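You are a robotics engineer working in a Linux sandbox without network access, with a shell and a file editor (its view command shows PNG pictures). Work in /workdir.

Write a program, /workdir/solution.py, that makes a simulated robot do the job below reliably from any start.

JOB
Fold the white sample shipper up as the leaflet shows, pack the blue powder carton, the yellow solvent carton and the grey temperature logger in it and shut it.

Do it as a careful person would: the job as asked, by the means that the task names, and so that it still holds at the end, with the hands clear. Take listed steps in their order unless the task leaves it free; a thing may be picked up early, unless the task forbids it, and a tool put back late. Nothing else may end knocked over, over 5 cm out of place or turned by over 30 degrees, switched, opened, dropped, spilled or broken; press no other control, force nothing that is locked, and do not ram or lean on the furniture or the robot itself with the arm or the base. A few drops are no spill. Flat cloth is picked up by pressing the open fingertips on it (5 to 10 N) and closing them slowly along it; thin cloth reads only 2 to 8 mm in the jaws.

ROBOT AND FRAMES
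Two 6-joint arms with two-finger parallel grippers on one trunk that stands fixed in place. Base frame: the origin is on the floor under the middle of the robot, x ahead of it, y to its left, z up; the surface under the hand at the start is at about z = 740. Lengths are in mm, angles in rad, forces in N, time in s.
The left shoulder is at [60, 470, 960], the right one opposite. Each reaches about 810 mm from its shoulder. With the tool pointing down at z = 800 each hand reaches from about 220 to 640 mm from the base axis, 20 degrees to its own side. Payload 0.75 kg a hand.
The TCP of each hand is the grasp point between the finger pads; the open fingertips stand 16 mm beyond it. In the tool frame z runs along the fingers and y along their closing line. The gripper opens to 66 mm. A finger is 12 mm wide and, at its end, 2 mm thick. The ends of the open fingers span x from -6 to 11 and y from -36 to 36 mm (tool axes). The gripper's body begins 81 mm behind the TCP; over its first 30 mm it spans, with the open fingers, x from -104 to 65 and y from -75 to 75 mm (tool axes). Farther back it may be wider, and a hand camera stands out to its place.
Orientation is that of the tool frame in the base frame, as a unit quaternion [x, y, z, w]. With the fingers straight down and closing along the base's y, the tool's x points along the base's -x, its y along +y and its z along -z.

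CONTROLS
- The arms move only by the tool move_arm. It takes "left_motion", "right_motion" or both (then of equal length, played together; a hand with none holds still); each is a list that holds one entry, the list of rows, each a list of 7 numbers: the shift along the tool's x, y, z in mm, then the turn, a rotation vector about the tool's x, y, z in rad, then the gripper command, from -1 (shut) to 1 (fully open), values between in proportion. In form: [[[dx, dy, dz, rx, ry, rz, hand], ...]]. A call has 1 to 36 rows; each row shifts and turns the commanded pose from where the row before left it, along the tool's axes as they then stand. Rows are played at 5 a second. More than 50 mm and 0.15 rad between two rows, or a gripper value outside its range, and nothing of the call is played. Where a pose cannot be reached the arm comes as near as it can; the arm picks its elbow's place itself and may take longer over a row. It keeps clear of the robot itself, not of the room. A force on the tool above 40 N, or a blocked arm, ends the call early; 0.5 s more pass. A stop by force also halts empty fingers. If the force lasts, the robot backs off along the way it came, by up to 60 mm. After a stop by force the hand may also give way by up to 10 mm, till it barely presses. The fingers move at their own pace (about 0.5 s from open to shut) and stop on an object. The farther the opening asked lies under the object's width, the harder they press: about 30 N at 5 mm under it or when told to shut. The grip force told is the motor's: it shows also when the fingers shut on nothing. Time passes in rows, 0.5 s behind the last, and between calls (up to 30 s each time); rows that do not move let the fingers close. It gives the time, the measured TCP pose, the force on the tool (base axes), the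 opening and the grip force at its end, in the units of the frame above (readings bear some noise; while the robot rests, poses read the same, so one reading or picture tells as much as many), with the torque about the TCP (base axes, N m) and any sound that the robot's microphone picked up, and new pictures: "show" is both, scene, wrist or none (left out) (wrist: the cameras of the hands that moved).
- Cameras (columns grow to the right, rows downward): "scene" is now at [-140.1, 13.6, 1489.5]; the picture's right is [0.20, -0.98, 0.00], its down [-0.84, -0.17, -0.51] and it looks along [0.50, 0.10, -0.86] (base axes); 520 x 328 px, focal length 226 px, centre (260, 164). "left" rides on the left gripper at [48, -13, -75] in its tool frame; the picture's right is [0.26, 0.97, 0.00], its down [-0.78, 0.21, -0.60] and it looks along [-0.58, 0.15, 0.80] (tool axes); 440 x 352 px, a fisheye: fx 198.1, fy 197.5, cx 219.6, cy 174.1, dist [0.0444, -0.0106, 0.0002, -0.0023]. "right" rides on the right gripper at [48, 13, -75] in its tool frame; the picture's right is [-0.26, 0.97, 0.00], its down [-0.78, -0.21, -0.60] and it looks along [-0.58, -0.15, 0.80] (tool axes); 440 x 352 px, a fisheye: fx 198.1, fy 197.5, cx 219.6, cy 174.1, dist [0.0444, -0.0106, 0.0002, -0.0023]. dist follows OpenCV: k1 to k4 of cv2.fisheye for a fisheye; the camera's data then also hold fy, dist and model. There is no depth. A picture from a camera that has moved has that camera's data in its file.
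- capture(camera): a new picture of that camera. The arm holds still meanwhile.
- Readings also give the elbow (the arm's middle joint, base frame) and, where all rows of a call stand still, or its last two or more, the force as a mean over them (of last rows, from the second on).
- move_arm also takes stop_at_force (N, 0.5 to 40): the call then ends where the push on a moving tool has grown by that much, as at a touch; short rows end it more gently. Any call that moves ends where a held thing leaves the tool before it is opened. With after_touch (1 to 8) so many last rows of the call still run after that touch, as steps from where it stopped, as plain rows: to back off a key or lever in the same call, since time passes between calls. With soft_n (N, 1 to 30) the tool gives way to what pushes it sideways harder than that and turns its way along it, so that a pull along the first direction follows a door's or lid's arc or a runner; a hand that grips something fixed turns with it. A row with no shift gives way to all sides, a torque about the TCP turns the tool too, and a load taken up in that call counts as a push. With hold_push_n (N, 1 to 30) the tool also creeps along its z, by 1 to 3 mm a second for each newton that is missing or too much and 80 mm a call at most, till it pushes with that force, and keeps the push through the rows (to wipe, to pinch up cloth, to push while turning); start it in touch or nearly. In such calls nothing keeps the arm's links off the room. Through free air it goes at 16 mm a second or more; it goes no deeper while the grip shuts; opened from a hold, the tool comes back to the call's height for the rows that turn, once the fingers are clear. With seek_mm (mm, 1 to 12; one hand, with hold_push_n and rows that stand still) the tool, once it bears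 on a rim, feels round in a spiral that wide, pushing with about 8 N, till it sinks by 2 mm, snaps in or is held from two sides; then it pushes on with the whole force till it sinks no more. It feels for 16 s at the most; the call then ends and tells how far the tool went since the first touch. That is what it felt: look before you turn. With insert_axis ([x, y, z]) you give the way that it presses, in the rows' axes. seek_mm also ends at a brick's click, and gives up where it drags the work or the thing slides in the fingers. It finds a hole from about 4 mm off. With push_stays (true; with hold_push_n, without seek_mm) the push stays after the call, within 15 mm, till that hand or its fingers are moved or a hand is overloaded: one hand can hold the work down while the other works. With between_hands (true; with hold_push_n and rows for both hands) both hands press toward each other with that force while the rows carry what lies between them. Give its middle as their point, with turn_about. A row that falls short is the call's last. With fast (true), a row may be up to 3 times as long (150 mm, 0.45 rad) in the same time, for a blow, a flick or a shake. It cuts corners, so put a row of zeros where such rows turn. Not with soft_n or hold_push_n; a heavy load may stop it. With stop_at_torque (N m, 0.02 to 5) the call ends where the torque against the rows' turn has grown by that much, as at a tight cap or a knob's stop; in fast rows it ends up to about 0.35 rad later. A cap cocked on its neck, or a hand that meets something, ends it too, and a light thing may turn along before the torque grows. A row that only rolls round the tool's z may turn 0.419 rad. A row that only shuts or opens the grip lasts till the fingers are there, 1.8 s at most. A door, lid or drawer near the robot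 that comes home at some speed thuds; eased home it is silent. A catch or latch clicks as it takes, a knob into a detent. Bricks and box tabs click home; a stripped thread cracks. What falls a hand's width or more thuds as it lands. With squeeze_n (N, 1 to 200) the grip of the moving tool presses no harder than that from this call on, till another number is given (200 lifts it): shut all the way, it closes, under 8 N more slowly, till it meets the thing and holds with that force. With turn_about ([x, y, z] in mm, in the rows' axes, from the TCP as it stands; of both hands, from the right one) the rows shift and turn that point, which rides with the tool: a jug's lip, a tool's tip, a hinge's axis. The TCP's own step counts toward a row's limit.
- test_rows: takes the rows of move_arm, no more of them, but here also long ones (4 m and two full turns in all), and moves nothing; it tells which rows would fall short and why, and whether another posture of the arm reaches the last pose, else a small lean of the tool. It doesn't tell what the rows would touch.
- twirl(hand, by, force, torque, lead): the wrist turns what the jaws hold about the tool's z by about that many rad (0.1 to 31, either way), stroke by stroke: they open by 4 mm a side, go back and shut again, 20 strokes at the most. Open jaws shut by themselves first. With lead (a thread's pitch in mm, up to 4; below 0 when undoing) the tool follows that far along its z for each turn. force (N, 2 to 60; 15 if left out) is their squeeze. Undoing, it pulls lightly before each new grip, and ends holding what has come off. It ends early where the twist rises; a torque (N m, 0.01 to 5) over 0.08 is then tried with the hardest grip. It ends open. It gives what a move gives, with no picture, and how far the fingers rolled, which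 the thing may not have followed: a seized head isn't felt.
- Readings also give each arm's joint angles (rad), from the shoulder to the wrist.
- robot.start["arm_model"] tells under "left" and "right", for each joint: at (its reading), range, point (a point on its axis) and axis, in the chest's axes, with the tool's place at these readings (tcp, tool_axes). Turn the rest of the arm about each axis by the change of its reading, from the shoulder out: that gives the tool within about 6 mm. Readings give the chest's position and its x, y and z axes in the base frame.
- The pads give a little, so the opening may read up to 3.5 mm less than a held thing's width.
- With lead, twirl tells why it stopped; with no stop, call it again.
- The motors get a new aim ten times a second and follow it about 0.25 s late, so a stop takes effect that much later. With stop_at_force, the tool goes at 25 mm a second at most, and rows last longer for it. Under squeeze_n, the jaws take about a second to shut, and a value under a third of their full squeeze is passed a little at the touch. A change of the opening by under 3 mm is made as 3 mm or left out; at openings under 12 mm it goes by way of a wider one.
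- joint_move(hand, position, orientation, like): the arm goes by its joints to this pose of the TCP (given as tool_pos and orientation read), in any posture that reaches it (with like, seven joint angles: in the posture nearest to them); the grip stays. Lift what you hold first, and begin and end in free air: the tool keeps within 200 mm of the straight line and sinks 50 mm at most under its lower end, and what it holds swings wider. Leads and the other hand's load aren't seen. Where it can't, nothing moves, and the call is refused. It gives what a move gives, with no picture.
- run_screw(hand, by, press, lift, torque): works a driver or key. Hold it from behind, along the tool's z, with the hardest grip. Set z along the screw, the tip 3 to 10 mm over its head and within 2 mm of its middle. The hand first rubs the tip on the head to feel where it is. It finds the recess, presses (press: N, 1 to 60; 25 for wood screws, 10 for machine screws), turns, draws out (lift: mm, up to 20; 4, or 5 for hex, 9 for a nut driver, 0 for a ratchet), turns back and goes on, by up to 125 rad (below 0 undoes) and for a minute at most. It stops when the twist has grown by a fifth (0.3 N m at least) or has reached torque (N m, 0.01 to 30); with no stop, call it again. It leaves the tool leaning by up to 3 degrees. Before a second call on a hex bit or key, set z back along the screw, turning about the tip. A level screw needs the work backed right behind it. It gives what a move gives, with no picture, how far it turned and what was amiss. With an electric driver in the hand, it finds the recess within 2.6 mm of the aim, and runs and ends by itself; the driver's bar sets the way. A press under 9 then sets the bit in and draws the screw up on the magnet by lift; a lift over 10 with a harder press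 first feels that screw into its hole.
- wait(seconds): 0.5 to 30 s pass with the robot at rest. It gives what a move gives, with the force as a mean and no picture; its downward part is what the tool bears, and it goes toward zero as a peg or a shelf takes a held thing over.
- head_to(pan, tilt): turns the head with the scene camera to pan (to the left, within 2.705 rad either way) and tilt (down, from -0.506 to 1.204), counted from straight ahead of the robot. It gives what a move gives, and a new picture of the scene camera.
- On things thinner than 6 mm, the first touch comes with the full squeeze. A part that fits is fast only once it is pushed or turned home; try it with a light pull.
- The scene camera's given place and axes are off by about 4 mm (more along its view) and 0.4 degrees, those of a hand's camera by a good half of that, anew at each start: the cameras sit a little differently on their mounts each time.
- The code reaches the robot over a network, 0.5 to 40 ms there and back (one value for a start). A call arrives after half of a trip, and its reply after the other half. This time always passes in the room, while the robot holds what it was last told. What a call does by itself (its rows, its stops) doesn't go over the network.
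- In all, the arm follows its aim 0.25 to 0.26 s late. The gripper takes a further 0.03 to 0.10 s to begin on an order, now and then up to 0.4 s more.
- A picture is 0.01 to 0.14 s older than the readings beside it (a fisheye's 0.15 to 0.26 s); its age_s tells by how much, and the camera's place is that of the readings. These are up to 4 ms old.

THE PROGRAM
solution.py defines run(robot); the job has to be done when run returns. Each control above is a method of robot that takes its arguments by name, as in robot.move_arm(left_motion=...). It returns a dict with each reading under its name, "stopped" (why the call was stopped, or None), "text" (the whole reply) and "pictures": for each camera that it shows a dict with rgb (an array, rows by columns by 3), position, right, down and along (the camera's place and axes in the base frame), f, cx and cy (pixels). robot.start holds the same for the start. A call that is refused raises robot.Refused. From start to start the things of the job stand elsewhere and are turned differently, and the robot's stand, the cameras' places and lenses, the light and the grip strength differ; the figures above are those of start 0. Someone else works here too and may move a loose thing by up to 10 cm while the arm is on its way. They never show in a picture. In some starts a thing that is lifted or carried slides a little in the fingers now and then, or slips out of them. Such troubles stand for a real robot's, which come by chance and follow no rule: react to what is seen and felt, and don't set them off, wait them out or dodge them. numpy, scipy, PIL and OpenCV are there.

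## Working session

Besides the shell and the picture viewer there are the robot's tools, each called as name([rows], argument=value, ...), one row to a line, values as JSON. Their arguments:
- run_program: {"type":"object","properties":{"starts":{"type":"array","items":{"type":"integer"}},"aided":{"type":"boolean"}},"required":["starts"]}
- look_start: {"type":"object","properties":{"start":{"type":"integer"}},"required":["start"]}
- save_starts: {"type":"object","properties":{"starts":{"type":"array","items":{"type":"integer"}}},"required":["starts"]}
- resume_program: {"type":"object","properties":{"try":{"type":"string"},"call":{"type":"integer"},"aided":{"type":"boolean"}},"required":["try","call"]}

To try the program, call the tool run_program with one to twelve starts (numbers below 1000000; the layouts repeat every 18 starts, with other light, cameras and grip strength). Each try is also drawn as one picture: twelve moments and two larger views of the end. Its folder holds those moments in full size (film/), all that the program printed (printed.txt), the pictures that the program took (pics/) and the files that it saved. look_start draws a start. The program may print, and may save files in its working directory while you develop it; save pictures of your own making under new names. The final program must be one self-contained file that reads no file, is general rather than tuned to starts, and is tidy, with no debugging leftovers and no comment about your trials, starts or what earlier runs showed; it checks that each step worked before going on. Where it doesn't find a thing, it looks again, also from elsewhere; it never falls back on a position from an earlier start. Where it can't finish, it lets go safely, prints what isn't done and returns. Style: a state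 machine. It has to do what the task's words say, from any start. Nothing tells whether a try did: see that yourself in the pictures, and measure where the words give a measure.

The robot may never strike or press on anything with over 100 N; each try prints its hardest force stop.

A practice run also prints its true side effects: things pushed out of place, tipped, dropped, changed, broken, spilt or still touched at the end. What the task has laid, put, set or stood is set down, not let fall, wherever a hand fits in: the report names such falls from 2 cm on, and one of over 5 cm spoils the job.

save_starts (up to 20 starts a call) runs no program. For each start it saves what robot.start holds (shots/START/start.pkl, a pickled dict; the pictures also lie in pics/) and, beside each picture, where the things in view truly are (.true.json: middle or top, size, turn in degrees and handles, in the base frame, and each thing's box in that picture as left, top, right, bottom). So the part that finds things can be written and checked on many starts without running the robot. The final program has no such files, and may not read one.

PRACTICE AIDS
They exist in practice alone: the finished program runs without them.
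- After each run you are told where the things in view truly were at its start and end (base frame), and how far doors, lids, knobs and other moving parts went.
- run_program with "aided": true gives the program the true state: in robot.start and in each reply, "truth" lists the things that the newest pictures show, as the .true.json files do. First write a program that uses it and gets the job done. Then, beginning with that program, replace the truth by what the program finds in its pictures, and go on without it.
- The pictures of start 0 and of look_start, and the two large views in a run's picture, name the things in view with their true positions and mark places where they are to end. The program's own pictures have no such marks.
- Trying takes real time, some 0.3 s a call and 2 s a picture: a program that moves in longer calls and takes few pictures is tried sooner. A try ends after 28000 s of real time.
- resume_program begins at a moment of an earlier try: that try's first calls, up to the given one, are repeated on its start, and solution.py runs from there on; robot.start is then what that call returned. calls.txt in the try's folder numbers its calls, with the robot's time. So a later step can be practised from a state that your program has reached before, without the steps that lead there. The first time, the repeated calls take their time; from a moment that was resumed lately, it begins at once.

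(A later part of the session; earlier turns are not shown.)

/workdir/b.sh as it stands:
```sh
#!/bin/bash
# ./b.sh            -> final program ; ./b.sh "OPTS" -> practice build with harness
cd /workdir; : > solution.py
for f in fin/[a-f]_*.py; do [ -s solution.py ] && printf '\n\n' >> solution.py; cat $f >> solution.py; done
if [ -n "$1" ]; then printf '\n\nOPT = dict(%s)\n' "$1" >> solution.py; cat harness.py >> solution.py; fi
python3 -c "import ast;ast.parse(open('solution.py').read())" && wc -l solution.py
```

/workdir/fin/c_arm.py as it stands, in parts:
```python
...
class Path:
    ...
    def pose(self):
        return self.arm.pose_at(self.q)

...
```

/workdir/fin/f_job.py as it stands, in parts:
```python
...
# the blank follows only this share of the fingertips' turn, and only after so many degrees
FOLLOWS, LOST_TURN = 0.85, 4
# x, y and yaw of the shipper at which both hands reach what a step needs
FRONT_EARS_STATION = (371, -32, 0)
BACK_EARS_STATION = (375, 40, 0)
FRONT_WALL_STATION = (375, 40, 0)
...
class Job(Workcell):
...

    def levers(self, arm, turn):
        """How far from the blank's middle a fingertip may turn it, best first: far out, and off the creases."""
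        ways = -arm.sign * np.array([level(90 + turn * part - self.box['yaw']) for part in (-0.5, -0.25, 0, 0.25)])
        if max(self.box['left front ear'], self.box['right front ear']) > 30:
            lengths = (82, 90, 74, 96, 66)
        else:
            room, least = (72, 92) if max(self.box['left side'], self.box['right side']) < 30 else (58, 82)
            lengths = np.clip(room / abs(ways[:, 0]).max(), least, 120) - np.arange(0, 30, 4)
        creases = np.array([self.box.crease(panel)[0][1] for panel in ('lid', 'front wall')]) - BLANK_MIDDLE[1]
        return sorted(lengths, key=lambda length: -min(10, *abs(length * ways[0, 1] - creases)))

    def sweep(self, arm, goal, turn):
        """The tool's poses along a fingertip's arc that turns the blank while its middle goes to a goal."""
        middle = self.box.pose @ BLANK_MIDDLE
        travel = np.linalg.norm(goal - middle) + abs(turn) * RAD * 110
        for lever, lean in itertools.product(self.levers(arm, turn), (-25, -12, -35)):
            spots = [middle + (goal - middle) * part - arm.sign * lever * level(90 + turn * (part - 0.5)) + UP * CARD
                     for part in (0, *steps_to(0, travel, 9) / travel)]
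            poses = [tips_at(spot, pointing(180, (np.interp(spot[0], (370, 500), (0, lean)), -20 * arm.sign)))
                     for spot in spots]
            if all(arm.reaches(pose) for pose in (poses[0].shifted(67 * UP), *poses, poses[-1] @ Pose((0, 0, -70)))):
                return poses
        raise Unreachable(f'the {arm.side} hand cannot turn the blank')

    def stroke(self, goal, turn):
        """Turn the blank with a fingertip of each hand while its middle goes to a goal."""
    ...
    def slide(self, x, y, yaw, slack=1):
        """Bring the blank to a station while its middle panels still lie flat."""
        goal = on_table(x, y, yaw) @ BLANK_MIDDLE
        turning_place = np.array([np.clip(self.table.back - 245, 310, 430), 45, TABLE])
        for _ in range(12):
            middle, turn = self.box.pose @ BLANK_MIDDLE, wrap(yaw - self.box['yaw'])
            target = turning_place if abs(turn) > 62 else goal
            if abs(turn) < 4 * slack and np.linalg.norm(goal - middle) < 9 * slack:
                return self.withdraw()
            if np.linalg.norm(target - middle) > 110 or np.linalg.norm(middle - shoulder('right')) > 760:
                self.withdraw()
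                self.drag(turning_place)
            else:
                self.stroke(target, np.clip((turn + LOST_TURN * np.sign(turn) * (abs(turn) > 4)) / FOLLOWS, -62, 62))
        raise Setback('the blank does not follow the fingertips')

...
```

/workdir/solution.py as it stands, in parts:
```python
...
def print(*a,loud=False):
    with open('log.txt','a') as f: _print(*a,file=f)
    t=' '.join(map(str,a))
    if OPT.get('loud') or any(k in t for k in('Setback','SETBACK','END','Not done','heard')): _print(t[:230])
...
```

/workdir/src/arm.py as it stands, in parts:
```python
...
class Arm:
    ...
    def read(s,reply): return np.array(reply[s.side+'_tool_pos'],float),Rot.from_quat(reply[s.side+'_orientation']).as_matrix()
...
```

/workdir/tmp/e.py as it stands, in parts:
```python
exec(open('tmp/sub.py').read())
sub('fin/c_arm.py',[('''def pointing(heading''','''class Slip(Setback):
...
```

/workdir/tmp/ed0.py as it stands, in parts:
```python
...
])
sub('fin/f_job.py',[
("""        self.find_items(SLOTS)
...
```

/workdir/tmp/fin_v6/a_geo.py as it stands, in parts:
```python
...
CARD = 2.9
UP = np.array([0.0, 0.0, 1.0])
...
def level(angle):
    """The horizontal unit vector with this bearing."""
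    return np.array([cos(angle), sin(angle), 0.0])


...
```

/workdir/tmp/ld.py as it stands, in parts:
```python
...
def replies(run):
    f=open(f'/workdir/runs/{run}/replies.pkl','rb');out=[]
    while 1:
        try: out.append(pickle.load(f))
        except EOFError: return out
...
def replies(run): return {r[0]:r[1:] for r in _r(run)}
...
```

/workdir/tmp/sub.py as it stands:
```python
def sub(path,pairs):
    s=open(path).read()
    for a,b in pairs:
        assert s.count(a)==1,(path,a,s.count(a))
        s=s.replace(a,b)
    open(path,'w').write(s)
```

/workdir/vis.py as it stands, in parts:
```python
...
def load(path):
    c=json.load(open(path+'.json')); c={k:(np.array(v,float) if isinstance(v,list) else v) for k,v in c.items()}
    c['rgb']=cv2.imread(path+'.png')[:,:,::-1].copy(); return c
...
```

```bash
cd /workdir && cat > tmp/ed.py <<'E'
exec(open('tmp/sub.py').read())
sub('fin/f_job.py',[
('''FOLLOWS, LOST_TURN = 0.85, 4
''','''FOLLOWS, LOST_TURN = 0.85, 4
# the longest turn of one stroke while the blank is flat, and once its sides stand
LONG_STROKE, SHORT_STROKE = 62, 42
'''),
('''    def levers(self, arm, turn):
        """How far from the blank's middle a fingertip may turn it, best first: far out, and off the creases."""
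        ways = -arm.sign * np.array([level(90 + turn * part - self.box['yaw']) for part in (-0.5, -0.25, 0, 0.25)])
''','''    def flat(self):
        return max(self.box['left side'], self.box['right side']) < 30

    def spoke(self, arm, turn, part):
        """The way from the blank's middle to a fingertip during a stroke, as nearly along the blank as can be."""
        spare = (LONG_STROKE - abs(turn)) / 2
        return -arm.sign * level(90 + np.clip(self.box['yaw'], -spare, spare) + turn * (part - 0.5))

    def levers(self, arm, turn):
        """How far from the blank's middle a fingertip may turn it, best first: far out, and off the creases."""
        ways = np.array([self.spoke(arm, turn, part) for part in (0, 0.25, 0.5, 0.75)]) @ self.box.pose.R
'''),
('''            room, least = (72, 92) if max(self.box['left side'], self.box['right side']) < 30 else (58, 82)
            lengths = np.clip(room / abs(ways[:, 0]).max(), least, 120) - np.arange(0, 30, 4)''',
'''            room, least = (72, 92) if self.flat() else (58, 82)
            lengths = np.clip(room / max(*abs(ways[:, 0]), 0.1), least, 120) - np.arange(0, 30, 4)'''),
('''middle + (goal - middle) * part - arm.sign * lever * level(90 + turn * (part - 0.5)) + UP * CARD''','''middle + (goal - middle) * part + lever * self.spoke(arm, turn, part) + UP * CARD'''),
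('''            target = turning_place if abs(turn) > 62 else goal''','''            target = turning_place if abs(turn) > LONG_STROKE else goal'''),
('''                self.stroke(target, np.clip((turn + LOST_TURN * np.sign(turn) * (abs(turn) > 4)) / FOLLOWS, -62, 62))''',
'''                needed = (abs(turn) + LOST_TURN * (abs(turn) > 4)) / FOLLOWS
                self.stroke(target, np.sign(turn) * min(needed, LONG_STROKE if self.flat() else SHORT_STROKE))'''),
])
E
python3 tmp/ed.py; (for i in 4 5; do timeout 500 python3 tmp/t_slide.py $((i*50)) $((i*50+50)) > tmp/sl$i.txt 2>&1 & done; wait); cat tmp/sl[45].txt; python3 mc.py 6; sed -n '/    def sides_station/,$p' fin/f_job.py
```

```text
done
slide.stroke {'lplate': 5}
done
front_wall.seat.draw_down {'rfing': 7}
lid.fold {'lbox': 9}
shut.tuck_in {'lbox': -11}
shut.lift_off {'lbox': -10}
failures 0
    def sides_station(self):
        return np.clip(self.table.back - 255, 335, 400), 0, -55

    def place(self):
        self.slide(*self.sides_station())
        self.calibrate(5)
        return State.SIDES

    # ------------------------------------------------------------------------ the tray

    def sides(self):
        """Raise each side with one hand while the other holds the base down."""
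        for worker, holder in (self.rig.arms, self.rig.arms[::-1]):
            if self.box[worker.side + ' side'] < SideWall.UPRIGHT - 12:
                self.slide(*self.sides_station())
                heading, lean = (180, (27, 0)) if holder is self.right else (-150, (-27, 13))
                self.hold_down(holder, (holder.sign * 26, SideWall.Y), heading, lean, 22)
                SideWall(self, worker).work()
                self.lift_off(holder)
                self.withdraw()
        return State.FRONT_EARS

    def ears(self, worker, end, y):
        """Fold in the two ears at one end of the sides."""
        for side, sign in SIGN.items():
            ear = f'{side} {end} ear'
            if self.box[ear] < 72:
                pinch = Pinch(self, worker, ear, (sign * 111.5, y), 90 + 90 * sign, worker.sign)
                pinch.take(30, {side + ' side': 86, ear: max(0, self.box[ear])})
                pinch.fold(150, {side + ' side': 83})
                if self.box[ear] < 72:
                    raise Setback(f'the {ear} has sprung back')

    def front_ears(self):
        self.slide(*FRONT_EARS_STATION)
        self.hold_down(self.left, (0, 175), 130, (0, 25))
        self.ears(self.right, 'front', -89)
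        self.lift_off(self.left)
        self.withdraw()
        return State.BACK_EARS

    def back_ears(self):
        self.slide(*BACK_EARS_STATION)
        self.hold_down(self.right, (0, -122), 180, (0, -34))
        self.ears(self.left, 'back', 86)
        self.lift_off(self.right)
        self.withdraw()
        return State.FRONT_WALL

    def rock(self, top=42):
        """Pin the front wall to the table and tip the rest up by the left side, which leaves the wall raised."""
        self.hold_down(self.right, (15, -90), 180, (15, -30))
        pinch = Pinch(self, self.left, 'left side', (-113, 15), -25, 1)
        pinch.take(30, {'left side': 88})
        hinge = self.box.pose @ np.array([0, -59, 0])
        tipped = lambda angle: about(hinge, rot(level(self.box['yaw']) * angle)) @ pinch.pose()
        for first, last, rows in ((0, top, 25), (top, 22, 0)):
            path = self.left.path()
            for angle in steps_to(first, last, 4):
                path.line(tipped(angle))
            self.rig.play(path.pause(rows))
        self.rig.play(self.right.path().press(NO_FORCE, 2).by(self.box.pose.R @ [0, -45, 60]))
        path = self.left.path()
        for angle in steps_to(22, 0, 4):
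            path.line(tipped(angle))
        self.rig.play(path)
        self.box.loosen(['left side'], 6)
        self.track(pinch.release(), [{'front wall': angle} for angle in (22, 10, 0)])

    def front_wall(self):
        """Stand the front wall up and roll the inner wall over the ears."""
        if self.rig.clicks or self.box['front wall'] > 72:
            self.box.expect(ROLLED, 3)
            return State.LOCK
        down = lambda: sum(self.box[hinge] for hinge in FRONT_CHAIN) < 12
        self.slide(*FRONT_WALL_STATION, slack=1 if down() else 2)
        if down():
            self.rock()
        if down():
            raise Setback('the front wall stays down')
        self.hold_down(self.left, (-10, 47), -120, (0, 38))
        wall = InnerWall(self, self.right)
        if self.box['wall top'] + self.box['inner wall'] > 35:
            wall.roll_bent()
        else:
            wall.roll_flat()
        wall.seat()
        self.lift_off(self.right, self.left)
        self.box.expect(ROLLED, 3)
        self.withdraw()
        if not self.rig.clicks:
            self.inspect([{}], WALL_GUESSES)
        return State.FRONT_WALL

    def press_rim(self, x):
        """Press on the top of the front wall, which drives the tabs home."""
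        arm, at = self.right, lambda z: self.over((x, RIM_Y + 1, z), 90)
        self.track(self.look(self.route(arm, at(RIM_Z + 45), 0)))
        path = arm.path().line(at(RIM_Z + 12)).line(at(RIM_Z + 3), 3)
        for push in (6, 12, 20):
            path.line(at(RIM_Z + 3 - push / 6), force=-push * UP).pause(2)
        self.rig.play(path)
        self.lift_off(arm)

    def lock(self):
        """Press the tabs into their slots until they have clicked."""
        if self.box['front wall'] < 72:
            return State.FRONT_WALL
        for x in (0, -45, 45):
            if self.rig.clicks < 2:
                self.press_rim(x)
            if not self.rig.clicks:
                wall = InnerWall(self, self.right)
                wall.straddle()
                wall.seat()
                self.lift_off(self.right)
        if not self.rig.clicks:
            raise Setback('the tabs have not clicked home')
        self.box.expect(ROLLED, 3)
        self.withdraw()
        return State.LID

    # ------------------------------------------------------------------------ the lid

    def on_wall(self, z=20):
        return self.over((WALL_GRIP_X, RIM_Y, z), 180)

    def move_tray(self, x, y, yaw):
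        """Pinch the front wall with the right hand, and slide the tray to a station."""
        arm = self.right
        if not self.holding_tray:
            self.track(self.look(self.route(arm, self.on_wall(85), 36)))
            self.rig.play(arm.path().line(self.on_wall(), 12).grip(0, 4), squeeze_n=200)
            if not 6 < self.rig.opening(arm) < 13:
                raise Setback('the front wall is not between the fingers')
            self.holding_tray = True
        self.box.expect({'x': x, 'y': y, 'yaw': self.box['yaw'] + wrap(yaw - self.box['yaw'])}, 2)
        self.track(self.look(arm.path().press(-4 * UP, 1).line(self.on_wall(), 10)))

    def let_tray_go(self):
        self.rig.play(self.right.path().grip(30, 3).press(NO_FORCE, 1).back(65))
        self.holding_tray = False

    def wing(self, sign):
        side = 'left' if sign < 0 else 'right'
        return Pinch(self, self.left, side + ' wing', (sign * 109, 181), -90 - 28 * sign, -1)

    def lid(self):
        """Tip the tray to get the lid off the table, take it by a wing, raise it and fold that wing."""
        if self.box['back wall'] > 30:
            return State.TUCKS
        self.move_tray(*LID_STATION)
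        edge = self.box.pose @ np.array([0, -60.5, 0])
        tipped = lambda angle: about(edge, rot(level(self.box['yaw']) * angle))
        path, pinch, start = self.right.path().press(NO_FORCE, 1), self.wing(1), self.box['back wall']
        for angle in steps_to(0, 22, 3):
            path.line(tipped(angle) @ self.on_wall())
        self.rig.play(path)
        pinch.take(56, carried=tipped(22))
        left, right = self.left.path(), self.right.path()
        for part in steps_to(0, 1, 0.06):
            tilt = tipped(22 * max(0, 1 - 2 * part))
            left.to(tilt @ pinch.pose({'back wall': start + (90 - start) * part}))
            right.to(tilt @ self.on_wall(), -4 * part * UP)
        self.rig.play(left, right)
        self.rig.wait(6)
        path = self.left.path()
        for angle in steps_to(90, 52, 5):
            path.line(pinch.pose({'back wall': angle}))
        self.rig.play(path)
        self.box.expect({'back wall': 44}, 5)
        pinch.fold(153, {'back wall': 52})
        return State.TUCKS

    def tucks(self):
        """Fold the next wing or the flap; when all are folded, slide the tray to where it is packed."""
        flap = Pinch(self, self.left, 'flap', (-52, 232), -55, -1)
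        for pinch, top, wall, station in ((self.wing(1), 153, 52, LID_STATION), (self.wing(-1), 153, 52, FLAP_STATION),
                                          (flap, 103, 46, FLAP_STATION)):
            if self.box[pinch.panel] < SPRING_BACK * top - 16:
                if abs(wrap(station[2] - self.box['yaw'])) > 10 or not self.holding_tray:
                    self.rig.play(self.route(self.left, self.left.rest))
                    self.move_tray(*station)
                pinch.take(50)
                pinch.fold(top, {'back wall': wall})
                return State.TUCKS
        self.rig.play(self.route(self.left, self.left.rest))
        self.move_tray(*PACKING_STATION)
        self.let_tray_go()
        self.press_rim(0)
        self.withdraw()
        return State.PACK

    def peer_in(self, item):
        """Look for an item in the tray; tell whether it is there."""
        view = self.look(self.route(self.right, self.over((0, -15, 110), 90), OPEN))['right']
        self.withdraw()
        item.state.update(x=self.box['x'], y=self.box['y'])
        return match_item(view, item, 72, self.box.pose) > 0.3

    def put_in(self, item, gap):
        """Carry an item to its slot in the tray; tell whether there was a way to."""
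        goals = [self.box.pose @ Pose((SLOTS[item.name] + x, y, CARD), rz(yaw))
                 for x, y, yaw in itertools.product((0, 3, -3), (2, 18, -12), (90, -90))]
        carry = Carry(self, self.right, item, goals, 56, gap)
        if not carry.approach():
            return False
        views = carry.run()
        if match_item(views['right'], item, 9, self.box.pose) < 0.1:
            raise Setback(f'the {item.name} is not in the tray')
        self.track(views)
        self.withdraw()
        return True

    def pack(self):
        """Pack the next item; one that is not on the table may have fallen into the tray."""
        waiting = [name for name in SLOTS if name not in self.packed]
        if not waiting:
            return State.SHUT
        for name, place in self.packed.items():
            self.items[name].put(self.box.pose @ place)
        fallen_in = self.find_items(waiting)
        for name in fallen_in:
            if not self.peer_in(self.items[name]):
                raise Setback(f'the {name} is not to be seen')
        for gap, name in itertools.product(Carry.GAPS, fallen_in + waiting):
            place = lambda: self.box.pose.inverse() @ self.items[name].pose
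            if self.put_in(self.items[name], gap) or name in fallen_in and abs(place().p[0] - SLOTS[name]) < 20:
                self.packed[name] = place()
                return State.PACK
        self.draw_out([self.items[name] for name in waiting if name not in fallen_in])
        return State.PACK

    def tuck_in(self):
        """Bring the lid down with the left hand and tuck the flap in with the right."""
        left, right, rig, in_box = self.left, self.right, self.rig, lambda vector: self.box.pose.R @ vector

        def outside(panel, y, changes, gap=0):
            return self.box.pose.inverse() @ (self.box.frames(changes)[panel] @ np.array([0, y, -gap]))

        def on_lid(wall, lid, lean=40, width=55, gap=0):
            return self.over(outside('lid', 150, {'back wall': wall, 'lid': lid}, gap), 180, (0, lean), -width / 2 - 2)

        def on_flap(lid, flap, gap=0):
            return self.over(outside('flap', 231, {'back wall': 90, 'lid': lid, 'flap': flap}, gap), 180, (0, -42), 2)

        across_rim = lambda reach, z: self.over((0, RIM_Y + reach, z), 180, (0, -57), -2)
        behind = self.over((0, 230, 85), 180, (0, 69))
        self.track(self.look(self.route(right, across_rim(-10, 90), 0), self.route(left, behind, 0)))
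        wall, lid = self.box['back wall'] - 3, min(self.box['lid'], 35)
        path = right.path().line(across_rim(12, 56)).line(across_rim(12, RIM_Z - 2), 4).press(-14 * UP)
        rig.play(path, squeeze_n=200)
        path = left.path().line(on_lid(wall, lid, 69, 0, 2), 12)
        for part in steps_to(0, 1, 0.125):
            path.line(on_lid(wall + (90 - wall) * part, lid + 10 * part, 69 - 24 * part, 0))
        for angle in steps_to(lid + 10, 58, 5.5):
            width, lean = np.interp(angle - lid, (10, 40 - lid / 2), (0, 55)), np.interp(angle, (10, 40), (45, 40))
            path.grip(width).line(on_lid(90, angle, lean, width), force=in_box([0, -3 * cos(angle), -3 * sin(angle)]))
        rig.play(path)
        rig.play(right.path().press(NO_FORCE, 2).line(across_rim(10, 55), 4).line(across_rim(-40, 58)))
        rig.play(left.path().line(on_lid(90, 65), 2, -3 * UP).pause(2))
        path = right.path().line(on_flap(65, 50, 14)).line(on_flap(65, 58), 5)
        for angle in steps_to(58, 112, 7):
            path.line(on_flap(65, angle), force=in_box([0, 5, 0]))
        rig.play(path)
        lowering, tucking = left.path(), right.path()
        for angle in steps_to(65, 76, 2.2):
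            lowering.to(on_lid(90, angle))
            tucking.to(on_flap(angle, 112 - 0.6 * (angle - 65)))
        rig.play(lowering, tucking)
        rig.play(right.path().press(NO_FORCE, 2).by(in_box([0, -20, 12]), 7).line(self.on_top(-50, 100)))

    def on_top(self, y, z):
        return self.over((0, y, z), 180, (0, -20))

    def shut(self):
        """Tuck the flap in, unless the lid is nearly down already, and press the lid home."""
        shift, turn = self.box.pose.distance(on_table(*PACKING_STATION))
        if self.box['lid'] > 55:
            self.rig.play(self.route(self.right, self.on_top(-50, 110), 0))
        elif shift > 20 or turn > 8:
            self.move_tray(*PACKING_STATION)
            self.let_tray_go()
            return State.SHUT
        else:
            self.tuck_in()
        self.rig.play(self.right.path().line(self.on_top(-35, 75)).line(self.on_top(-38, 49), 5, -6 * UP).pause(4))
        self.lift_off(self.left)
        self.lift_off(self.right)
        return State.CHECK

    def check(self):
        """See that the lid stays down by itself, with nothing of the contents in sight."""
        self.box.expect(SPRUNG, 6)
        self.withdraw()
        self.rig.wait(5)
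        views = self.inspect(POSTURES[State.SHUT])
        inside = self.box.pose @ np.insert(grid(1, 0.1) * [75, 48], 2, 34, axis=1)
        if any(sample(view.yellow, view.project(inside)).mean() > 0.01 for view in views.values()):
            self.find_box(views, 30, 10, [SPRUNG, RAISED])
        return State.DONE if all(abs(self.box[hinge] - angle) < 9 for hinge, angle in CLOSED.items()) else State.SHUT

    # ------------------------------------------------------------------------ the state machine

    def let_go(self):
        """Open whatever pinches, and draw both hands back, a hand that holds the card down last."""
        self.holding_tray = False
        for arm in sorted(self.rig.arms, key=lambda arm: arm.force[2] < -15):
            opening = self.rig.opening(arm)
            astride = arm is self.right and self.state in (State.FRONT_WALL, State.LOCK)
            self.rig.regain(arm, OPEN if astride else min(OPEN, opening + 16) if opening > 0.8 else 0)

    def recover(self):
        """Let go, and find out anew where the shipper is and how it stands."""
        self.let_go()
        if self.table is not None:
            self.withdraw()
            postures = POSTURES.get(self.state, [{}])
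            self.find_box({'scene': self.overview()}, 110, 40, postures)
            if self.state in AT_STAKE or self.state in POSTURES:
                self.inspect(postures, *AT_STAKE.get(self.state, ()))

    def run(self):
        steps = {State.SURVEY: self.survey, State.CALIBRATE: self.calibrate_arms, State.CLEAR: self.clear,
                 State.PLACE: self.place, State.SIDES: self.sides, State.FRONT_EARS: self.front_ears,
                 State.BACK_EARS: self.back_ears, State.FRONT_WALL: self.front_wall, State.LOCK: self.lock,
                 State.LID: self.lid, State.TUCKS: self.tucks, State.PACK: self.pack, State.SHUT: self.shut,
                 State.CHECK: self.check}
        visits, upset = collections.Counter(), False
        while self.state is not State.DONE and visits[self.state] < 12:
            visits[self.state] += 1
            try:
                if upset:
                    self.recover()
                self.state, upset = steps[self.state](), False
            except Setback as setback:
                print(f'Setback while {self.state.value}: {setback}.')
                upset = True
        if self.state is State.DONE:
            print('The shipper is folded, packed and shut.')
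        else:
            with contextlib.suppress(Setback):
                self.let_go()
            print(f'Not done: {self.state.value} and all that follows.')


def run(robot):
    Job(robot).run()
```

```bash
cd /workdir && cat > tmp/ed.py <<'E'
exec(open('tmp/sub.py').read())
sub('fin/f_job.py',[
('''            except Setback as setback:
                print(f'Setback while''','''            except (Setback, np.linalg.LinAlgError) as setback:
                print(f'Setback while''')])
E
python3 tmp/ed.py; awk 'length>120' fin/*.py; grep -n "#" fin/*.py | grep -v -- "-----" | cut -c1-150; grep -n "print\|open(\|import" fin/*.py; python3 -m pyflakes solution.py 2>&1 | head -3; ./b.sh "stop='BACK_EARS', setbacks=4"
```

```text
fin/a_geo.py:168:# panel: its parent, a point on its crease, the way it points when flat, its outline when flat
fin/f_job.py:23:# the right hand parks the items at its end of the table; the left hand passes on those that only it can take
fin/f_job.py:27:# the blank follows only this share of the fingertips' turn, and only after so many degrees
fin/f_job.py:29:# the longest turn of one stroke while the blank is flat, and once its sides stand
fin/f_job.py:31:# x, y and yaw of the shipper at which both hands reach what a step needs
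fin/f_job.py:38:# the items' places along the tray, in the order of packing
fin/f_job.py:49:# guesses at the hinges that a step may have left at any angle when it went wrong
fin/a_geo.py:6:import collections
fin/a_geo.py:7:import contextlib
fin/a_geo.py:8:import copy
fin/a_geo.py:9:import enum
fin/a_geo.py:10:import functools
fin/a_geo.py:11:import itertools
fin/a_geo.py:13:import cv2
fin/a_geo.py:14:import numpy as np
fin/a_geo.py:15:from scipy.spatial import ConvexHull
fin/a_geo.py:16:from scipy.spatial.transform import Rotation
fin/b_vis.py:29:    """One picture, with soft masks for the teal table, white card, grey things, and blue and yellow print.
fin/b_vis.py:332:def footprint(view, body, margin):
fin/b_vis.py:353:        covered = footprint(view, blank, 8)
fin/b_vis.py:378:    """How much these points speak for or against an item. In the tray, only colour or print tell it from card."""
fin/b_vis.py:423:        mask &= ~np.any([footprint(view, body, 6) for body in others], 0)
fin/b_vis.py:431:            surround = teal[footprint(view, item, 28) & ~footprint(view, item, 16)].mean()
fin/f_job.py:555:                print(f'Setback while {self.state.value}: {setback}.')
fin/f_job.py:558:            print('The shipper is folded, packed and shut.')
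fin/f_job.py:562:            print(f'Not done: {self.state.value} and all that follows.')
python3.13: No module named pyflakes
2329 solution.py
```

run_program(starts=[202,705], aided=true)

```text
start 202: the program ran to its end; ended at 427 s after 137 calls; force stops 0; side effects: none; picture: runs/082_start202/film.png
truly, at the start (base frame, mm): white sample shipper middle [317.0, 333.0, 741.0], turned -79.0 degrees; blue powder carton middle [449.0, 137.0, 755.0], turned -51.0 degrees; white sample shipper inside top [318.0, 333.0, 743.0], turned -79.0 degrees; yellow solvent carton middle [315.0, 126.0, 755.0], turned -42.0 degrees; grey temperature logger middle [314.0, -95.0, 749.0], turned 121.0 degrees; white sample shipper left back ear middle [375.0, 454.0, 741.0], turned to 0.0 degrees (shut 90.0, open 0.0); white sample shipper left side middle [296.0, 439.0, 741.0], turned to 0.0 degrees (shut 90.0, open 0.0); white sample shipper left lid wing middle [454.0, 459.0, 741.0], turned to 0.0 degrees (shut 90.0, open 0.0); white sample shipper back wall middle [396.0, 348.0, 741.0], turned to -0.0 degrees (shut 90.0, open 0.0); white sample shipper left front ear middle [215.0, 423.0, 741.0], turned to -0.0 degrees (shut 90.0, open 0.0); white sample shipper right front ear middle [256.0, 211.0, 741.0], turned to -0.0 degrees (shut 90.0, open 0.0); white sample shipper lid middle [470.0, 362.0, 741.0], turned to -0.0 degrees (shut 90.0, open 0.0); white sample shipper right side middle [337.0, 227.0, 741.0], turned to 0.0 degrees (shut 90.0, open 0.0); white sample shipper front wall middle [237.0, 318.0, 741.0], turned to -0.0 degrees (shut 90.0, open 0.0); white sample shipper wall top middle [213.0, 313.0, 741.0], turned to -0.0 degrees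 (shut 90.0, open 0.0); white sample shipper lid flap middle [540.0, 376.0, 741.0], turned to 0.0 degrees (shut 90.0, open 0.0)
truly, at the end (base frame, mm): white sample shipper middle [362.0, -30.0, 742.0], turned 0.0 degrees; blue powder carton middle [522.0, -238.0, 755.0], turned 180.0 degrees; white sample shipper inside top [362.0, -29.0, 743.0], turned 0.0 degrees; yellow solvent carton middle [422.0, -238.0, 755.0], turned -180.0 degrees; grey temperature logger middle [313.0, -241.0, 749.0], turned -179.0 degrees; white sample shipper lid flap middle [364.0, 197.0, 742.0], turned to 0.3 degrees (shut 90.0, open 0.0); white sample shipper inner wall middle [361.0, -161.0, 742.0], turned to 0.1 degrees (shut 90.0, open 0.0); white sample shipper wall top middle [361.0, -136.0, 742.0], turned to 0.2 degrees (shut 90.0, open 0.0); white sample shipper left lid wing middle [265.0, 129.0, 742.0], turned to 0.4 degrees (shut 90.0, open 0.0); white sample shipper lid middle [363.0, 126.0, 742.0], turned to 0.0 degrees (shut 90.0, open 0.0); white sample shipper front wall middle [361.0, -111.0, 742.0], turned to 0.6 degrees (shut 90.0, open 0.0); white sample shipper left front ear middle [301.0, -87.0, 764.0], turned to 87.5 degrees (shut 90.0, open 0.0); white sample shipper right front ear middle [423.0, -88.0, 766.0], turned to 87.0 degrees (shut 90.0, open 0.0); white sample shipper right lid wing middle [461.0, 128.0, 742.0], turned to 0.6 degrees (shut 90.0, open 0.0)
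truly, parts that move: white sample shipper left back ear turns from 90 (shut) to 0 (open) degrees: 0 at the start, -30.5 to 0.4 on the way, -13.5 at the end; white sample shipper left side turns from 90 (shut) to 0 (open) degrees: 0 at the start, 0 to 147.2 on the way, 87 at the end; white sample shipper left lid wing turns from 90 (shut) to 0 (open) degrees: 0 at the start, 0 to 0.4 on the way, 0.4 at the end; white sample shipper back wall turns from 90 (shut) to 0 (open) degrees: -0 at the start, -2.2 to 0.6 on the way, -0 at the end; white sample shipper left front ear turns from 90 (shut) to 0 (open) degrees: -0 at the start, -30.5 to 150.1 on the way, 87.5 at the end; white sample shipper right front ear turns from 90 (shut) to 0 (open) degrees: -0 at the start, -20.2 to 151.5 on the way, 87 at the end; white sample shipper lid turns from 90 (shut) to 0 (open) degrees: -0 at the start, -0.1 to 1.6 on the way, 0 at the end; white sample shipper right side turns from 90 (shut) to 0 (open) degrees: 0 at the start, 0 to 143.3 on the way, 83.5 at the end
END t=428 real=226 at 362 -30 0 err 1 -4 -1 LS87(-2) LFE88(+0) LBE-14(-0) RFE87(-0) RS84(-1) RBE-7(-1)

start 705: the program ran to its end; ended at 422 s after 139 calls; force stops 0; side effects: none; picture: runs/082_start705/film.png
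truly, at the start (base frame, mm): white sample shipper middle [472.0, 174.0, 741.0], turned 70.0 degrees; blue powder carton middle [359.0, -209.0, 755.0], turned 82.0 degrees; white sample shipper inside top [470.0, 175.0, 743.0], turned 70.0 degrees; yellow solvent carton middle [327.0, -8.0, 755.0], turned -170.0 degrees; grey temperature logger middle [524.0, -60.0, 749.0], turned -137.0 degrees; white sample shipper right back ear middle [433.0, 303.0, 741.0], turned to 0.0 degrees (shut 90.0, open 0.0); white sample shipper right side middle [508.0, 276.0, 741.0], turned to 0.0 degrees (shut 90.0, open 0.0); white sample shipper back wall middle [396.0, 201.0, 741.0], turned to -0.0 degrees (shut 90.0, open 0.0); white sample shipper right lid wing middle [355.0, 320.0, 741.0], turned to 0.0 degrees (shut 90.0, open 0.0); white sample shipper lid middle [325.0, 227.0, 741.0], turned to -0.0 degrees (shut 90.0, open 0.0); white sample shipper right front ear middle [586.0, 248.0, 741.0], turned to -0.0 degrees (shut 90.0, open 0.0); white sample shipper front wall middle [548.0, 147.0, 741.0], turned to -0.0 degrees (shut 90.0, open 0.0); white sample shipper lid flap middle [258.0, 251.0, 741.0], turned to 0.0 degrees (shut 90.0, open 0.0); white sample shipper left back ear middle [360.0, 100.0, 741.0], turned to 0.0 degrees (shut 90.0, open 0.0); white sample shipper wall top middle [572.0, 139.0, 741.0], turned to -0.0 degrees (shut 90.0, open 0.0); white sample shipper left side middle [436.0, 72.0, 741.0], turned to 0.0 degrees (shut 90.0, open 0.0)
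truly, at the end (base frame, mm): white sample shipper middle [381.0, -30.0, 742.0], turned 1.0 degrees; blue powder carton middle [313.0, -242.0, 755.0], turned -180.0 degrees; white sample shipper inside top [381.0, -29.0, 743.0], turned 1.0 degrees; yellow solvent carton middle [495.0, -240.0, 755.0], turned -179.0 degrees; grey temperature logger middle [405.0, -242.0, 749.0], turned -180.0 degrees; white sample shipper lid flap middle [376.0, 197.0, 742.0], turned to 0.5 degrees (shut 90.0, open 0.0); white sample shipper inner wall middle [384.0, -160.0, 743.0], turned to 0.0 degrees (shut 90.0, open 0.0); white sample shipper wall top middle [383.0, -136.0, 742.0], turned to 0.2 degrees (shut 90.0, open 0.0); white sample shipper left lid wing middle [280.0, 126.0, 742.0], turned to 0.9 degrees (shut 90.0, open 0.0); white sample shipper lid middle [377.0, 126.0, 741.0], turned to 0.0 degrees (shut 90.0, open 0.0); white sample shipper left front ear middle [321.0, -89.0, 765.0], turned to 87.4 degrees (shut 90.0, open 0.0); white sample shipper front wall middle [383.0, -111.0, 742.0], turned to 1.0 degrees (shut 90.0, open 0.0)
truly, parts that move: white sample shipper right back ear turns from 90 (shut) to 0 (open) degrees: 0 at the start, -28 to 0.2 on the way, -12.6 at the end; white sample shipper right side turns from 90 (shut) to 0 (open) degrees: 0 at the start, 0 to 146.6 on the way, 83.7 at the end; white sample shipper back wall turns from 90 (shut) to 0 (open) degrees: -0 at the start, -3.6 to 0.2 on the way, -0 at the end; white sample shipper right lid wing turns from 90 (shut) to 0 (open) degrees: 0 at the start, 0 to 1.1 on the way, 1 at the end; white sample shipper lid turns from 90 (shut) to 0 (open) degrees: -0 at the start, -0.1 to 2.6 on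 the way, 0 at the end; white sample shipper right front ear turns from 90 (shut) to 0 (open) degrees: -0 at the start, -28 to 150.3 on the way, 86.6 at the end; white sample shipper front wall turns from 90 (shut) to 0 (open) degrees: -0 at the start, -0 to 1.1 on the way, 1 at the end; white sample shipper lid flap turns from 90 (shut) to 0 (open) degrees: 0 at the start, 0 to 0.6 on the way, 0.5 at the end
END t=422 real=232 at 381 -30 1 err -3 -3 -0 RBE-13(-0) RS84(-0) LS86(-1) LBE-15(+0) LFE87(+0) RFE87(-0)
```

```bash
cd /workdir && python3 tmp/strokes.py '082_*' v | cut -c1-14 | tr '\n' '|'; echo; grep -h "stroke.find_box\|SETB" runs/082_start*/log.txt | cut -c1-100; cp -r fin tmp/fin_v7; ./b.sh; head -20 solution.py; tail -5 solution.py
```

```text
51 24 17 [-5  |56 2 1 [ 2 -1 |108 38 21 [ 8 |113 39 20 [ 6 |118 20 13 [ 4 |082_start202 0|39 -57 -48 [ 4|44 -56 -33 [ 3|49 -57 -48 [-1|54 1 0 [-4  3 |110 36 19 [ 5 |115 38 22 [ 2 |120 19 15 [ 1 |082_start705 0|
53 stroke.find_box 140-0 at 327 10 -56 err 4 -2 -0 
58 stroke.find_box 132-0 at 336 5 -55 err 5 -3 0 
110 stroke.find_box 123-0 at 344 -18 -33 err 0 -4 -0 RS71(+13)
115 stroke.find_box 173-0 at 352 -28 -13 err -0 -2 -1 RS71(+7)
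120 stroke.find_box 188-0 at 362 -30 0 err -1 -2 -1 
41 stroke.find_box 176-0 at 457 -3 27 err 1 -1 0 
46 stroke.find_box 152-0 at 434 -11 -6 err 0 -0 -1 
51 stroke.find_box 169-0 at 402 -17 -54 err -1 -1 -0 
56 stroke.find_box 159-0 at 402 -1 -54 err -0 -1 0 
112 stroke.find_box 156-0 at 376 -19 -34 err -6 -1 -1 LS81(+3)
117 stroke.find_box 157-0 at 380 -25 -13 err -4 -0 -1 
122 stroke.find_box 166-0 at 381 -32 1 err -4 0 -0 
2203 solution.py
"""Fold the sample shipper, pack the two cartons and the logger in it and shut it.

Lengths are in mm, angles in degrees and forces in N. The box frame has its origin under the
middle of the shipper's base, x along the long side and y toward the lid.
"""
import collections
import contextlib
import copy
import enum
import functools
import itertools

import cv2
import numpy as np
from scipy.spatial import ConvexHull
from scipy.spatial.transform import Rotation

TABLE = 740.0
CARD = 2.9
UP = np.array([0.0, 0.0, 1.0])
            print(f'Not done: {self.state.value} and all that follows.')


def run(robot):
    Job(robot).run()
```

```bash
cd /workdir && sed -n '/== .* SIDES/,/stroke.find_box/p' runs/082_start202/log.txt | cut -c1-130 | tail -14; cat > tmp/rs.py <<'E'
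import pickle,sys
f=open('runs/'+sys.argv[1]+'/replies.pkl','rb')
while 1:
    try: n,name,w,kw,r,t=pickle.load(f)
    except EOFError: break
    if int(sys.argv[2])<=n<=int(sys.argv[3]):
        s=[(x['name'][21:],x.get('angle',x.get('turned_to'))) for x in t or [] if x['name'].endswith('side')]
        print(n,w[-28:],s, r['right_tool_pos'])
        last=[x for x in t or [] if x['name'].endswith('right side')] or None
        if last: L=last
print(L)
E
python3 tmp/rs.py 082_start202 98 112
```

```text
80 sides.work 165-0 164-0 165-0 166-0 at 339 4 -55 err 2 -3 -0 LS38(-2)
84 sides.work 130-0 118-29 115-65 115-56 at 339 4 -55 err 2 -3 -0 LS87(-1) LFE-14(+4) LBE-14(+0)
87 sides.hold_down 224-0 at 339 4 -55 err 2 -4 -0 
89 sides.work 192-0 at 339 3 -55 err 3 -2 -0 
90 bite.feel right miss -0.1
94 sides.work 194-0 195-0 187-0 136-5 at 339 3 -54 err 3 -2 -1 RS4(-0)
95 bite.feel right miss -0.3
99 sides.work 141-34 138-33 178-0 179-0 at 339 3 -54 err 3 -2 -1 RS46(+0)
103 sides.work 186-0 186-0 158-0 146-44 at 339 4 -54 err 3 -3 -1 RFE-7(-0) RS84(-0) RBE-7(-0)
== 105 FRONT_EARS t=331 real=171
106 slide.stroke 304-0 at 339 4 -54 err 2 -3 -1 
108 stroke.feel left miss -0.5
108 stroke.feel right miss 1.0
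110 stroke.find_box 123-0 at 344 -18 -33 err 0 -4 -0 RS71(+13)
98 sides.work.lift [('inside', None), ('right side', None), ('left side', None)] [412.1, -56.5, 794.9]
99 sides.work [('inside', None), ('right side', None), ('left side', None)] [423.6, -76.3, 813.3]
100 sides.work.turn_over [('inside', None), ('right side', None), ('left side', None)] [390.4, -29.8, 781.7]
101 work.turn_over.wait [('inside', None), ('right side', None), ('left side', None)] [389.4, -28.4, 779.5]
102 sides.work.turn_over [('inside', None), ('right side', None), ('left side', None)] [410.3, -56.7, 792.0]
103 sides.work [('inside', None), ('left side', None), ('right side', None)] [425.2, -75.2, 814.6]
104 sides.lift_off [('inside', None), ('right side', None), ('left side', None)] [425.3, -74.8, 815.4]
105 sides.withdraw [('inside', None), ('left side', None)] [295.0, -447.4, 998.5]
106 front_ears.slide.stroke [('inside', None), ('right side', None)] [340.1, -43.8, 826.0]
107 front_ears.slide.stroke [('inside', None), ('right side', None)] [339.3, -44.5, 758.2]
108 front_ears.slide.stroke [('inside', None), ('right side', None)] [339.3, -44.4, 757.7]
109 front_ears.slide.stroke [('inside', None), ('right side', None), ('left side', None)] [388.8, -68.0, 758.6]
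110 front_ears.slide.stroke [('inside', None), ('right side', None)] [386.8, -90.3, 824.0]
111 front_ears.slide.stroke [('inside', None), ('right side', None), ('left side', None)] [327.8, -61.2, 824.0]
112 front_ears.slide.stroke [('inside', None), ('right side', None), ('left side', None)] [326.6, -63.8, 758.2]
[{'name': 'white sample shipper right side', 'centre': [423.0, -70.0, 762.0], 'moves': 'turns', 'axis': [-0.54, -0.84, 0.0], 'pivot': [417.0, -66.0, 742.0], 'now': 70.7, 'shut_open': [90.0, 0.0]}]
```

run_program(starts=[1000,1001,1002,1003,1004,1005,1006,1007,1008,1009,1010,1011])

```text
start 1000: the program ran to its end; ended at 848 s after 269 calls; force stops 0; side effects: none; picture: runs/083_start1000/film.png
truly, at the start (base frame, mm): white sample shipper middle [465.0, 260.0, 741.0], turned -13.0 degrees; blue powder carton middle [433.0, -108.0, 755.0], turned -106.0 degrees; white sample shipper inside top [466.0, 262.0, 743.0], turned -13.0 degrees; yellow solvent carton middle [514.0, -35.0, 755.0], turned -171.0 degrees; grey temperature logger middle [383.0, 52.0, 749.0], turned 150.0 degrees; white sample shipper left front ear middle [342.0, 204.0, 741.0], turned to -0.0 degrees (shut 90.0, open 0.0); white sample shipper left side middle [360.0, 284.0, 741.0], turned to 0.0 degrees (shut 90.0, open 0.0); white sample shipper front wall middle [447.0, 182.0, 741.0], turned to -0.0 degrees (shut 90.0, open 0.0); white sample shipper left back ear middle [378.0, 362.0, 741.0], turned to 0.0 degrees (shut 90.0, open 0.0); white sample shipper wall top middle [442.0, 157.0, 741.0], turned to -0.0 degrees (shut 90.0, open 0.0); white sample shipper inner wall middle [436.0, 133.0, 741.0], turned to 0.0 degrees (shut 90.0,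 open 0.0); white sample shipper back wall middle [483.0, 339.0, 741.0], turned to -0.0 degrees (shut 90.0, open 0.0); white sample shipper left lid wing middle [406.0, 437.0, 741.0], turned to 0.0 degrees (shut 90.0, open 0.0); white sample shipper right front ear middle [552.0, 155.0, 741.0], turned to -0.0 degrees (shut 90.0, open 0.0); white sample shipper right side middle [571.0, 236.0, 741.0], turned to 0.0 degrees (shut 90.0, open 0.0); white sample shipper lid middle [500.0, 413.0, 741.0], turned to -0.0 degrees (shut 90.0, open 0.0)
truly, at the end (base frame, mm): white sample shipper inside top [381.0, -34.0, 743.0], turned -2.0 degrees; white sample shipper wall top middle [379.0, -92.0, 784.0], turned to 90.9 degrees (shut 90.0, open 0.0); white sample shipper front wall middle [379.0, -95.0, 763.0], turned to 89.3 degrees (shut 90.0, open 0.0); white sample shipper inner wall middle [379.0, -88.0, 763.0], turned to 88.1 degrees (shut 90.0, open 0.0); white sample shipper lid flap middle [379.0, -84.0, 766.0], turned to 85.9 degrees (shut 90.0, open 0.0)
truly, parts that move: white sample shipper left front ear turns from 90 (shut) to 0 (open) degrees: -0 at the start, -32.9 to 150.6 on the way, 89.6 at the end; white sample shipper left side turns from 90 (shut) to 0 (open) degrees: 0 at the start, 0 to 147.7 on the way, 89.6 at the end; white sample shipper front wall turns from 90 (shut) to 0 (open) degrees: -0 at the start, -1.6 to 90 on the way, 89.3 at the end; white sample shipper left back ear turns from 90 (shut) to 0 (open) degrees: 0 at the start, -32.9 to 150.1 on the way, 89.3 at the end; white sample shipper wall top turns from 90 (shut) to 0 (open) degrees: -0 at the start, -0.5 to 97.8 on the way, 90.9 at the end; white sample shipper inner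 wall turns from 90 (shut) to 0 (open) degrees: 0 at the start, 0 to 109.2 on the way, 88.1 at the end; white sample shipper back wall turns from 90 (shut) to 0 (open) degrees: -0 at the start, -1.4 to 90.6 on the way, 87.1 at the end; white sample shipper left lid wing turns from 90 (shut) to 0 (open) degrees: 0 at the start, 0 to 150.3 on the way, 88 at the end
The shipper is folded, packed and shut.

start 1001: the program ran to its end; ended at 817 s after 252 calls; force stops 0; side effects: none; picture: runs/083_start1001/film.png
truly, at the start (base frame, mm): white sample shipper middle [456.0, 329.0, 741.0], turned -158.0 degrees; blue powder carton middle [469.0, -49.0, 755.0], turned -103.0 degrees; white sample shipper inside top [457.0, 327.0, 743.0], turned -158.0 degrees; yellow solvent carton middle [369.0, 71.0, 755.0], turned 96.0 degrees; grey temperature logger middle [268.0, -38.0, 749.0], turned 99.0 degrees; white sample shipper right front ear middle [325.0, 365.0, 741.0], turned to -0.0 degrees (shut 90.0, open 0.0); white sample shipper right side middle [356.0, 288.0, 741.0], turned to 0.0 degrees (shut 90.0, open 0.0); white sample shipper right back ear middle [386.0, 214.0, 741.0], turned to 0.0 degrees (shut 90.0, open 0.0); white sample shipper front wall middle [426.0, 404.0, 741.0], turned to -0.0 degrees (shut 90.0, open 0.0); white sample shipper wall top middle [416.0, 427.0, 741.0], turned to -0.0 degrees (shut 90.0, open 0.0); white sample shipper inner wall middle [407.0, 449.0, 741.0], turned to 0.0 degrees (shut 90.0, open 0.0); white sample shipper back wall middle [487.0, 254.0, 741.0], turned to -0.0 degrees (shut 90.0, open 0.0); white sample shipper right lid wing middle [426.0, 145.0, 741.0], turned to 0.0 degrees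 (shut 90.0, open 0.0); white sample shipper left front ear middle [525.0, 446.0, 741.0], turned to -0.0 degrees (shut 90.0, open 0.0); white sample shipper lid middle [515.0, 184.0, 741.0], turned to -0.0 degrees (shut 90.0, open 0.0); white sample shipper left side middle [556.0, 370.0, 741.0], turned to 0.0 degrees (shut 90.0, open 0.0)
truly, at the end (base frame, mm): white sample shipper inside top [377.0, -28.0, 743.0], turned 0.0 degrees; white sample shipper wall top middle [377.0, -86.0, 784.0], turned to 90.8 degrees (shut 90.0, open 0.0); white sample shipper front wall middle [377.0, -89.0, 763.0], turned to 89.3 degrees (shut 90.0, open 0.0); white sample shipper inner wall middle [377.0, -82.0, 763.0], turned to 88.3 degrees (shut 90.0, open 0.0); white sample shipper lid flap middle [377.0, -78.0, 766.0], turned to 85.9 degrees (shut 90.0, open 0.0)
truly, parts that move: white sample shipper right front ear turns from 90 (shut) to 0 (open) degrees: -0 at the start, -32.7 to 150.8 on the way, 89.6 at the end; white sample shipper right side turns from 90 (shut) to 0 (open) degrees: 0 at the start, 0 to 147.6 on the way, 89.7 at the end; white sample shipper right back ear turns from 90 (shut) to 0 (open) degrees: 0 at the start, -32.6 to 150.8 on the way, 89.3 at the end; white sample shipper front wall turns from 90 (shut) to 0 (open) degrees: -0 at the start, -3.3 to 90.1 on the way, 89.3 at the end; white sample shipper wall top turns from 90 (shut) to 0 (open) degrees: -0 at the start, -0.5 to 98 on the way, 90.8 at the end; white sample shipper inner wall turns from 90 (shut) to 0 (open) degrees: 0 at the start, 0 to 110.3 on the way, 88.3 at the end; white sample shipper back wall turns from 90 (shut) to 0 (open) degrees: -0 at the start, -2.1 to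 90.6 on the way, 87.1 at the end; white sample shipper right lid wing turns from 90 (shut) to 0 (open) degrees: 0 at the start, -0.1 to 150.8 on the way, 88.2 at the end
The shipper is folded, packed and shut.

start 1002: the program ran to its end; ended at 849 s after 277 calls; force stops 0; side effects: none; picture: runs/083_start1002/film.png
truly, at the start (base frame, mm): white sample shipper middle [515.0, 213.0, 741.0], turned 120.0 degrees; blue powder carton middle [406.0, -81.0, 755.0], turned 157.0 degrees; white sample shipper inside top [513.0, 213.0, 743.0], turned 120.0 degrees; yellow solvent carton middle [518.0, -163.0, 755.0], turned -64.0 degrees; grey temperature logger middle [541.0, -23.0, 749.0], turned -116.0 degrees; white sample shipper right lid wing middle [329.0, 218.0, 741.0], turned to 0.0 degrees (shut 90.0, open 0.0); white sample shipper right back ear middle [392.0, 267.0, 741.0], turned to 0.0 degrees (shut 90.0, open 0.0); white sample shipper lid middle [380.0, 135.0, 741.0], turned to -0.0 degrees (shut 90.0, open 0.0); white sample shipper back wall middle [445.0, 173.0, 741.0], turned to -0.0 degrees (shut 90.0, open 0.0); white sample shipper right side middle [461.0, 307.0, 741.0], turned to 0.0 degrees (shut 90.0, open 0.0); white sample shipper lid flap middle [318.0, 99.0, 741.0], turned to 0.0 degrees (shut 90.0, open 0.0); white sample shipper left lid wing middle [426.0, 49.0, 741.0], turned to 0.0 degrees (shut 90.0, open 0.0); white sample shipper left back ear middle [500.0, 80.0, 741.0], turned to 0.0 degrees (shut 90.0, open 0.0); white sample shipper right front ear middle [532.0, 348.0, 741.0], turned to -0.0 degrees (shut 90.0, open 0.0); white sample shipper front wall middle [585.0, 254.0, 741.0],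 turned to -0.0 degrees (shut 90.0, open 0.0); white sample shipper left side middle [569.0, 120.0, 741.0], turned to 0.0 degrees (shut 90.0, open 0.0)
truly, at the end (base frame, mm): white sample shipper inside top [380.0, -35.0, 743.0], turned -2.0 degrees; white sample shipper wall top middle [378.0, -93.0, 785.0], turned to 89.8 degrees (shut 90.0, open 0.0); white sample shipper front wall middle [378.0, -96.0, 763.0], turned to 89.3 degrees (shut 90.0, open 0.0); white sample shipper inner wall middle [378.0, -89.0, 763.0], turned to 89.2 degrees (shut 90.0, open 0.0); white sample shipper lid flap middle [379.0, -85.0, 765.0], turned to 85.3 degrees (shut 90.0, open 0.0)
truly, parts that move: white sample shipper right lid wing turns from 90 (shut) to 0 (open) degrees: 0 at the start, 0 to 150.6 on the way, 87.5 at the end; white sample shipper right back ear turns from 90 (shut) to 0 (open) degrees: 0 at the start, -39.3 to 149.9 on the way, 89.3 at the end; white sample shipper lid turns from 90 (shut) to 0 (open) degrees: -0 at the start, -0.4 to 94.2 on the way, 94.2 at the end; white sample shipper back wall turns from 90 (shut) to 0 (open) degrees: -0 at the start, -2.9 to 90.6 on the way, 87.1 at the end; white sample shipper right side turns from 90 (shut) to 0 (open) degrees: 0 at the start, 0 to 149.2 on the way, 89.5 at the end; white sample shipper lid flap turns from 90 (shut) to 0 (open) degrees: 0 at the start, -16.2 to 117.1 on the way, 85.3 at the end; white sample shipper left lid wing turns from 90 (shut) to 0 (open) degrees: 0 at the start, 0 to 151.1 on the way, 88.3 at the end; white sample shipper left back ear turns from 90 (shut) to 0 (open) degrees: 0 at the start, -37.2 to 149.9 on the way, 89.4 at the end
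The shipper is folded, packed and shut.

start 1003: the program ran to its end; ended at 803 s after 242 calls; force stops 0; side effects: none; picture: runs/083_start1003/film.png
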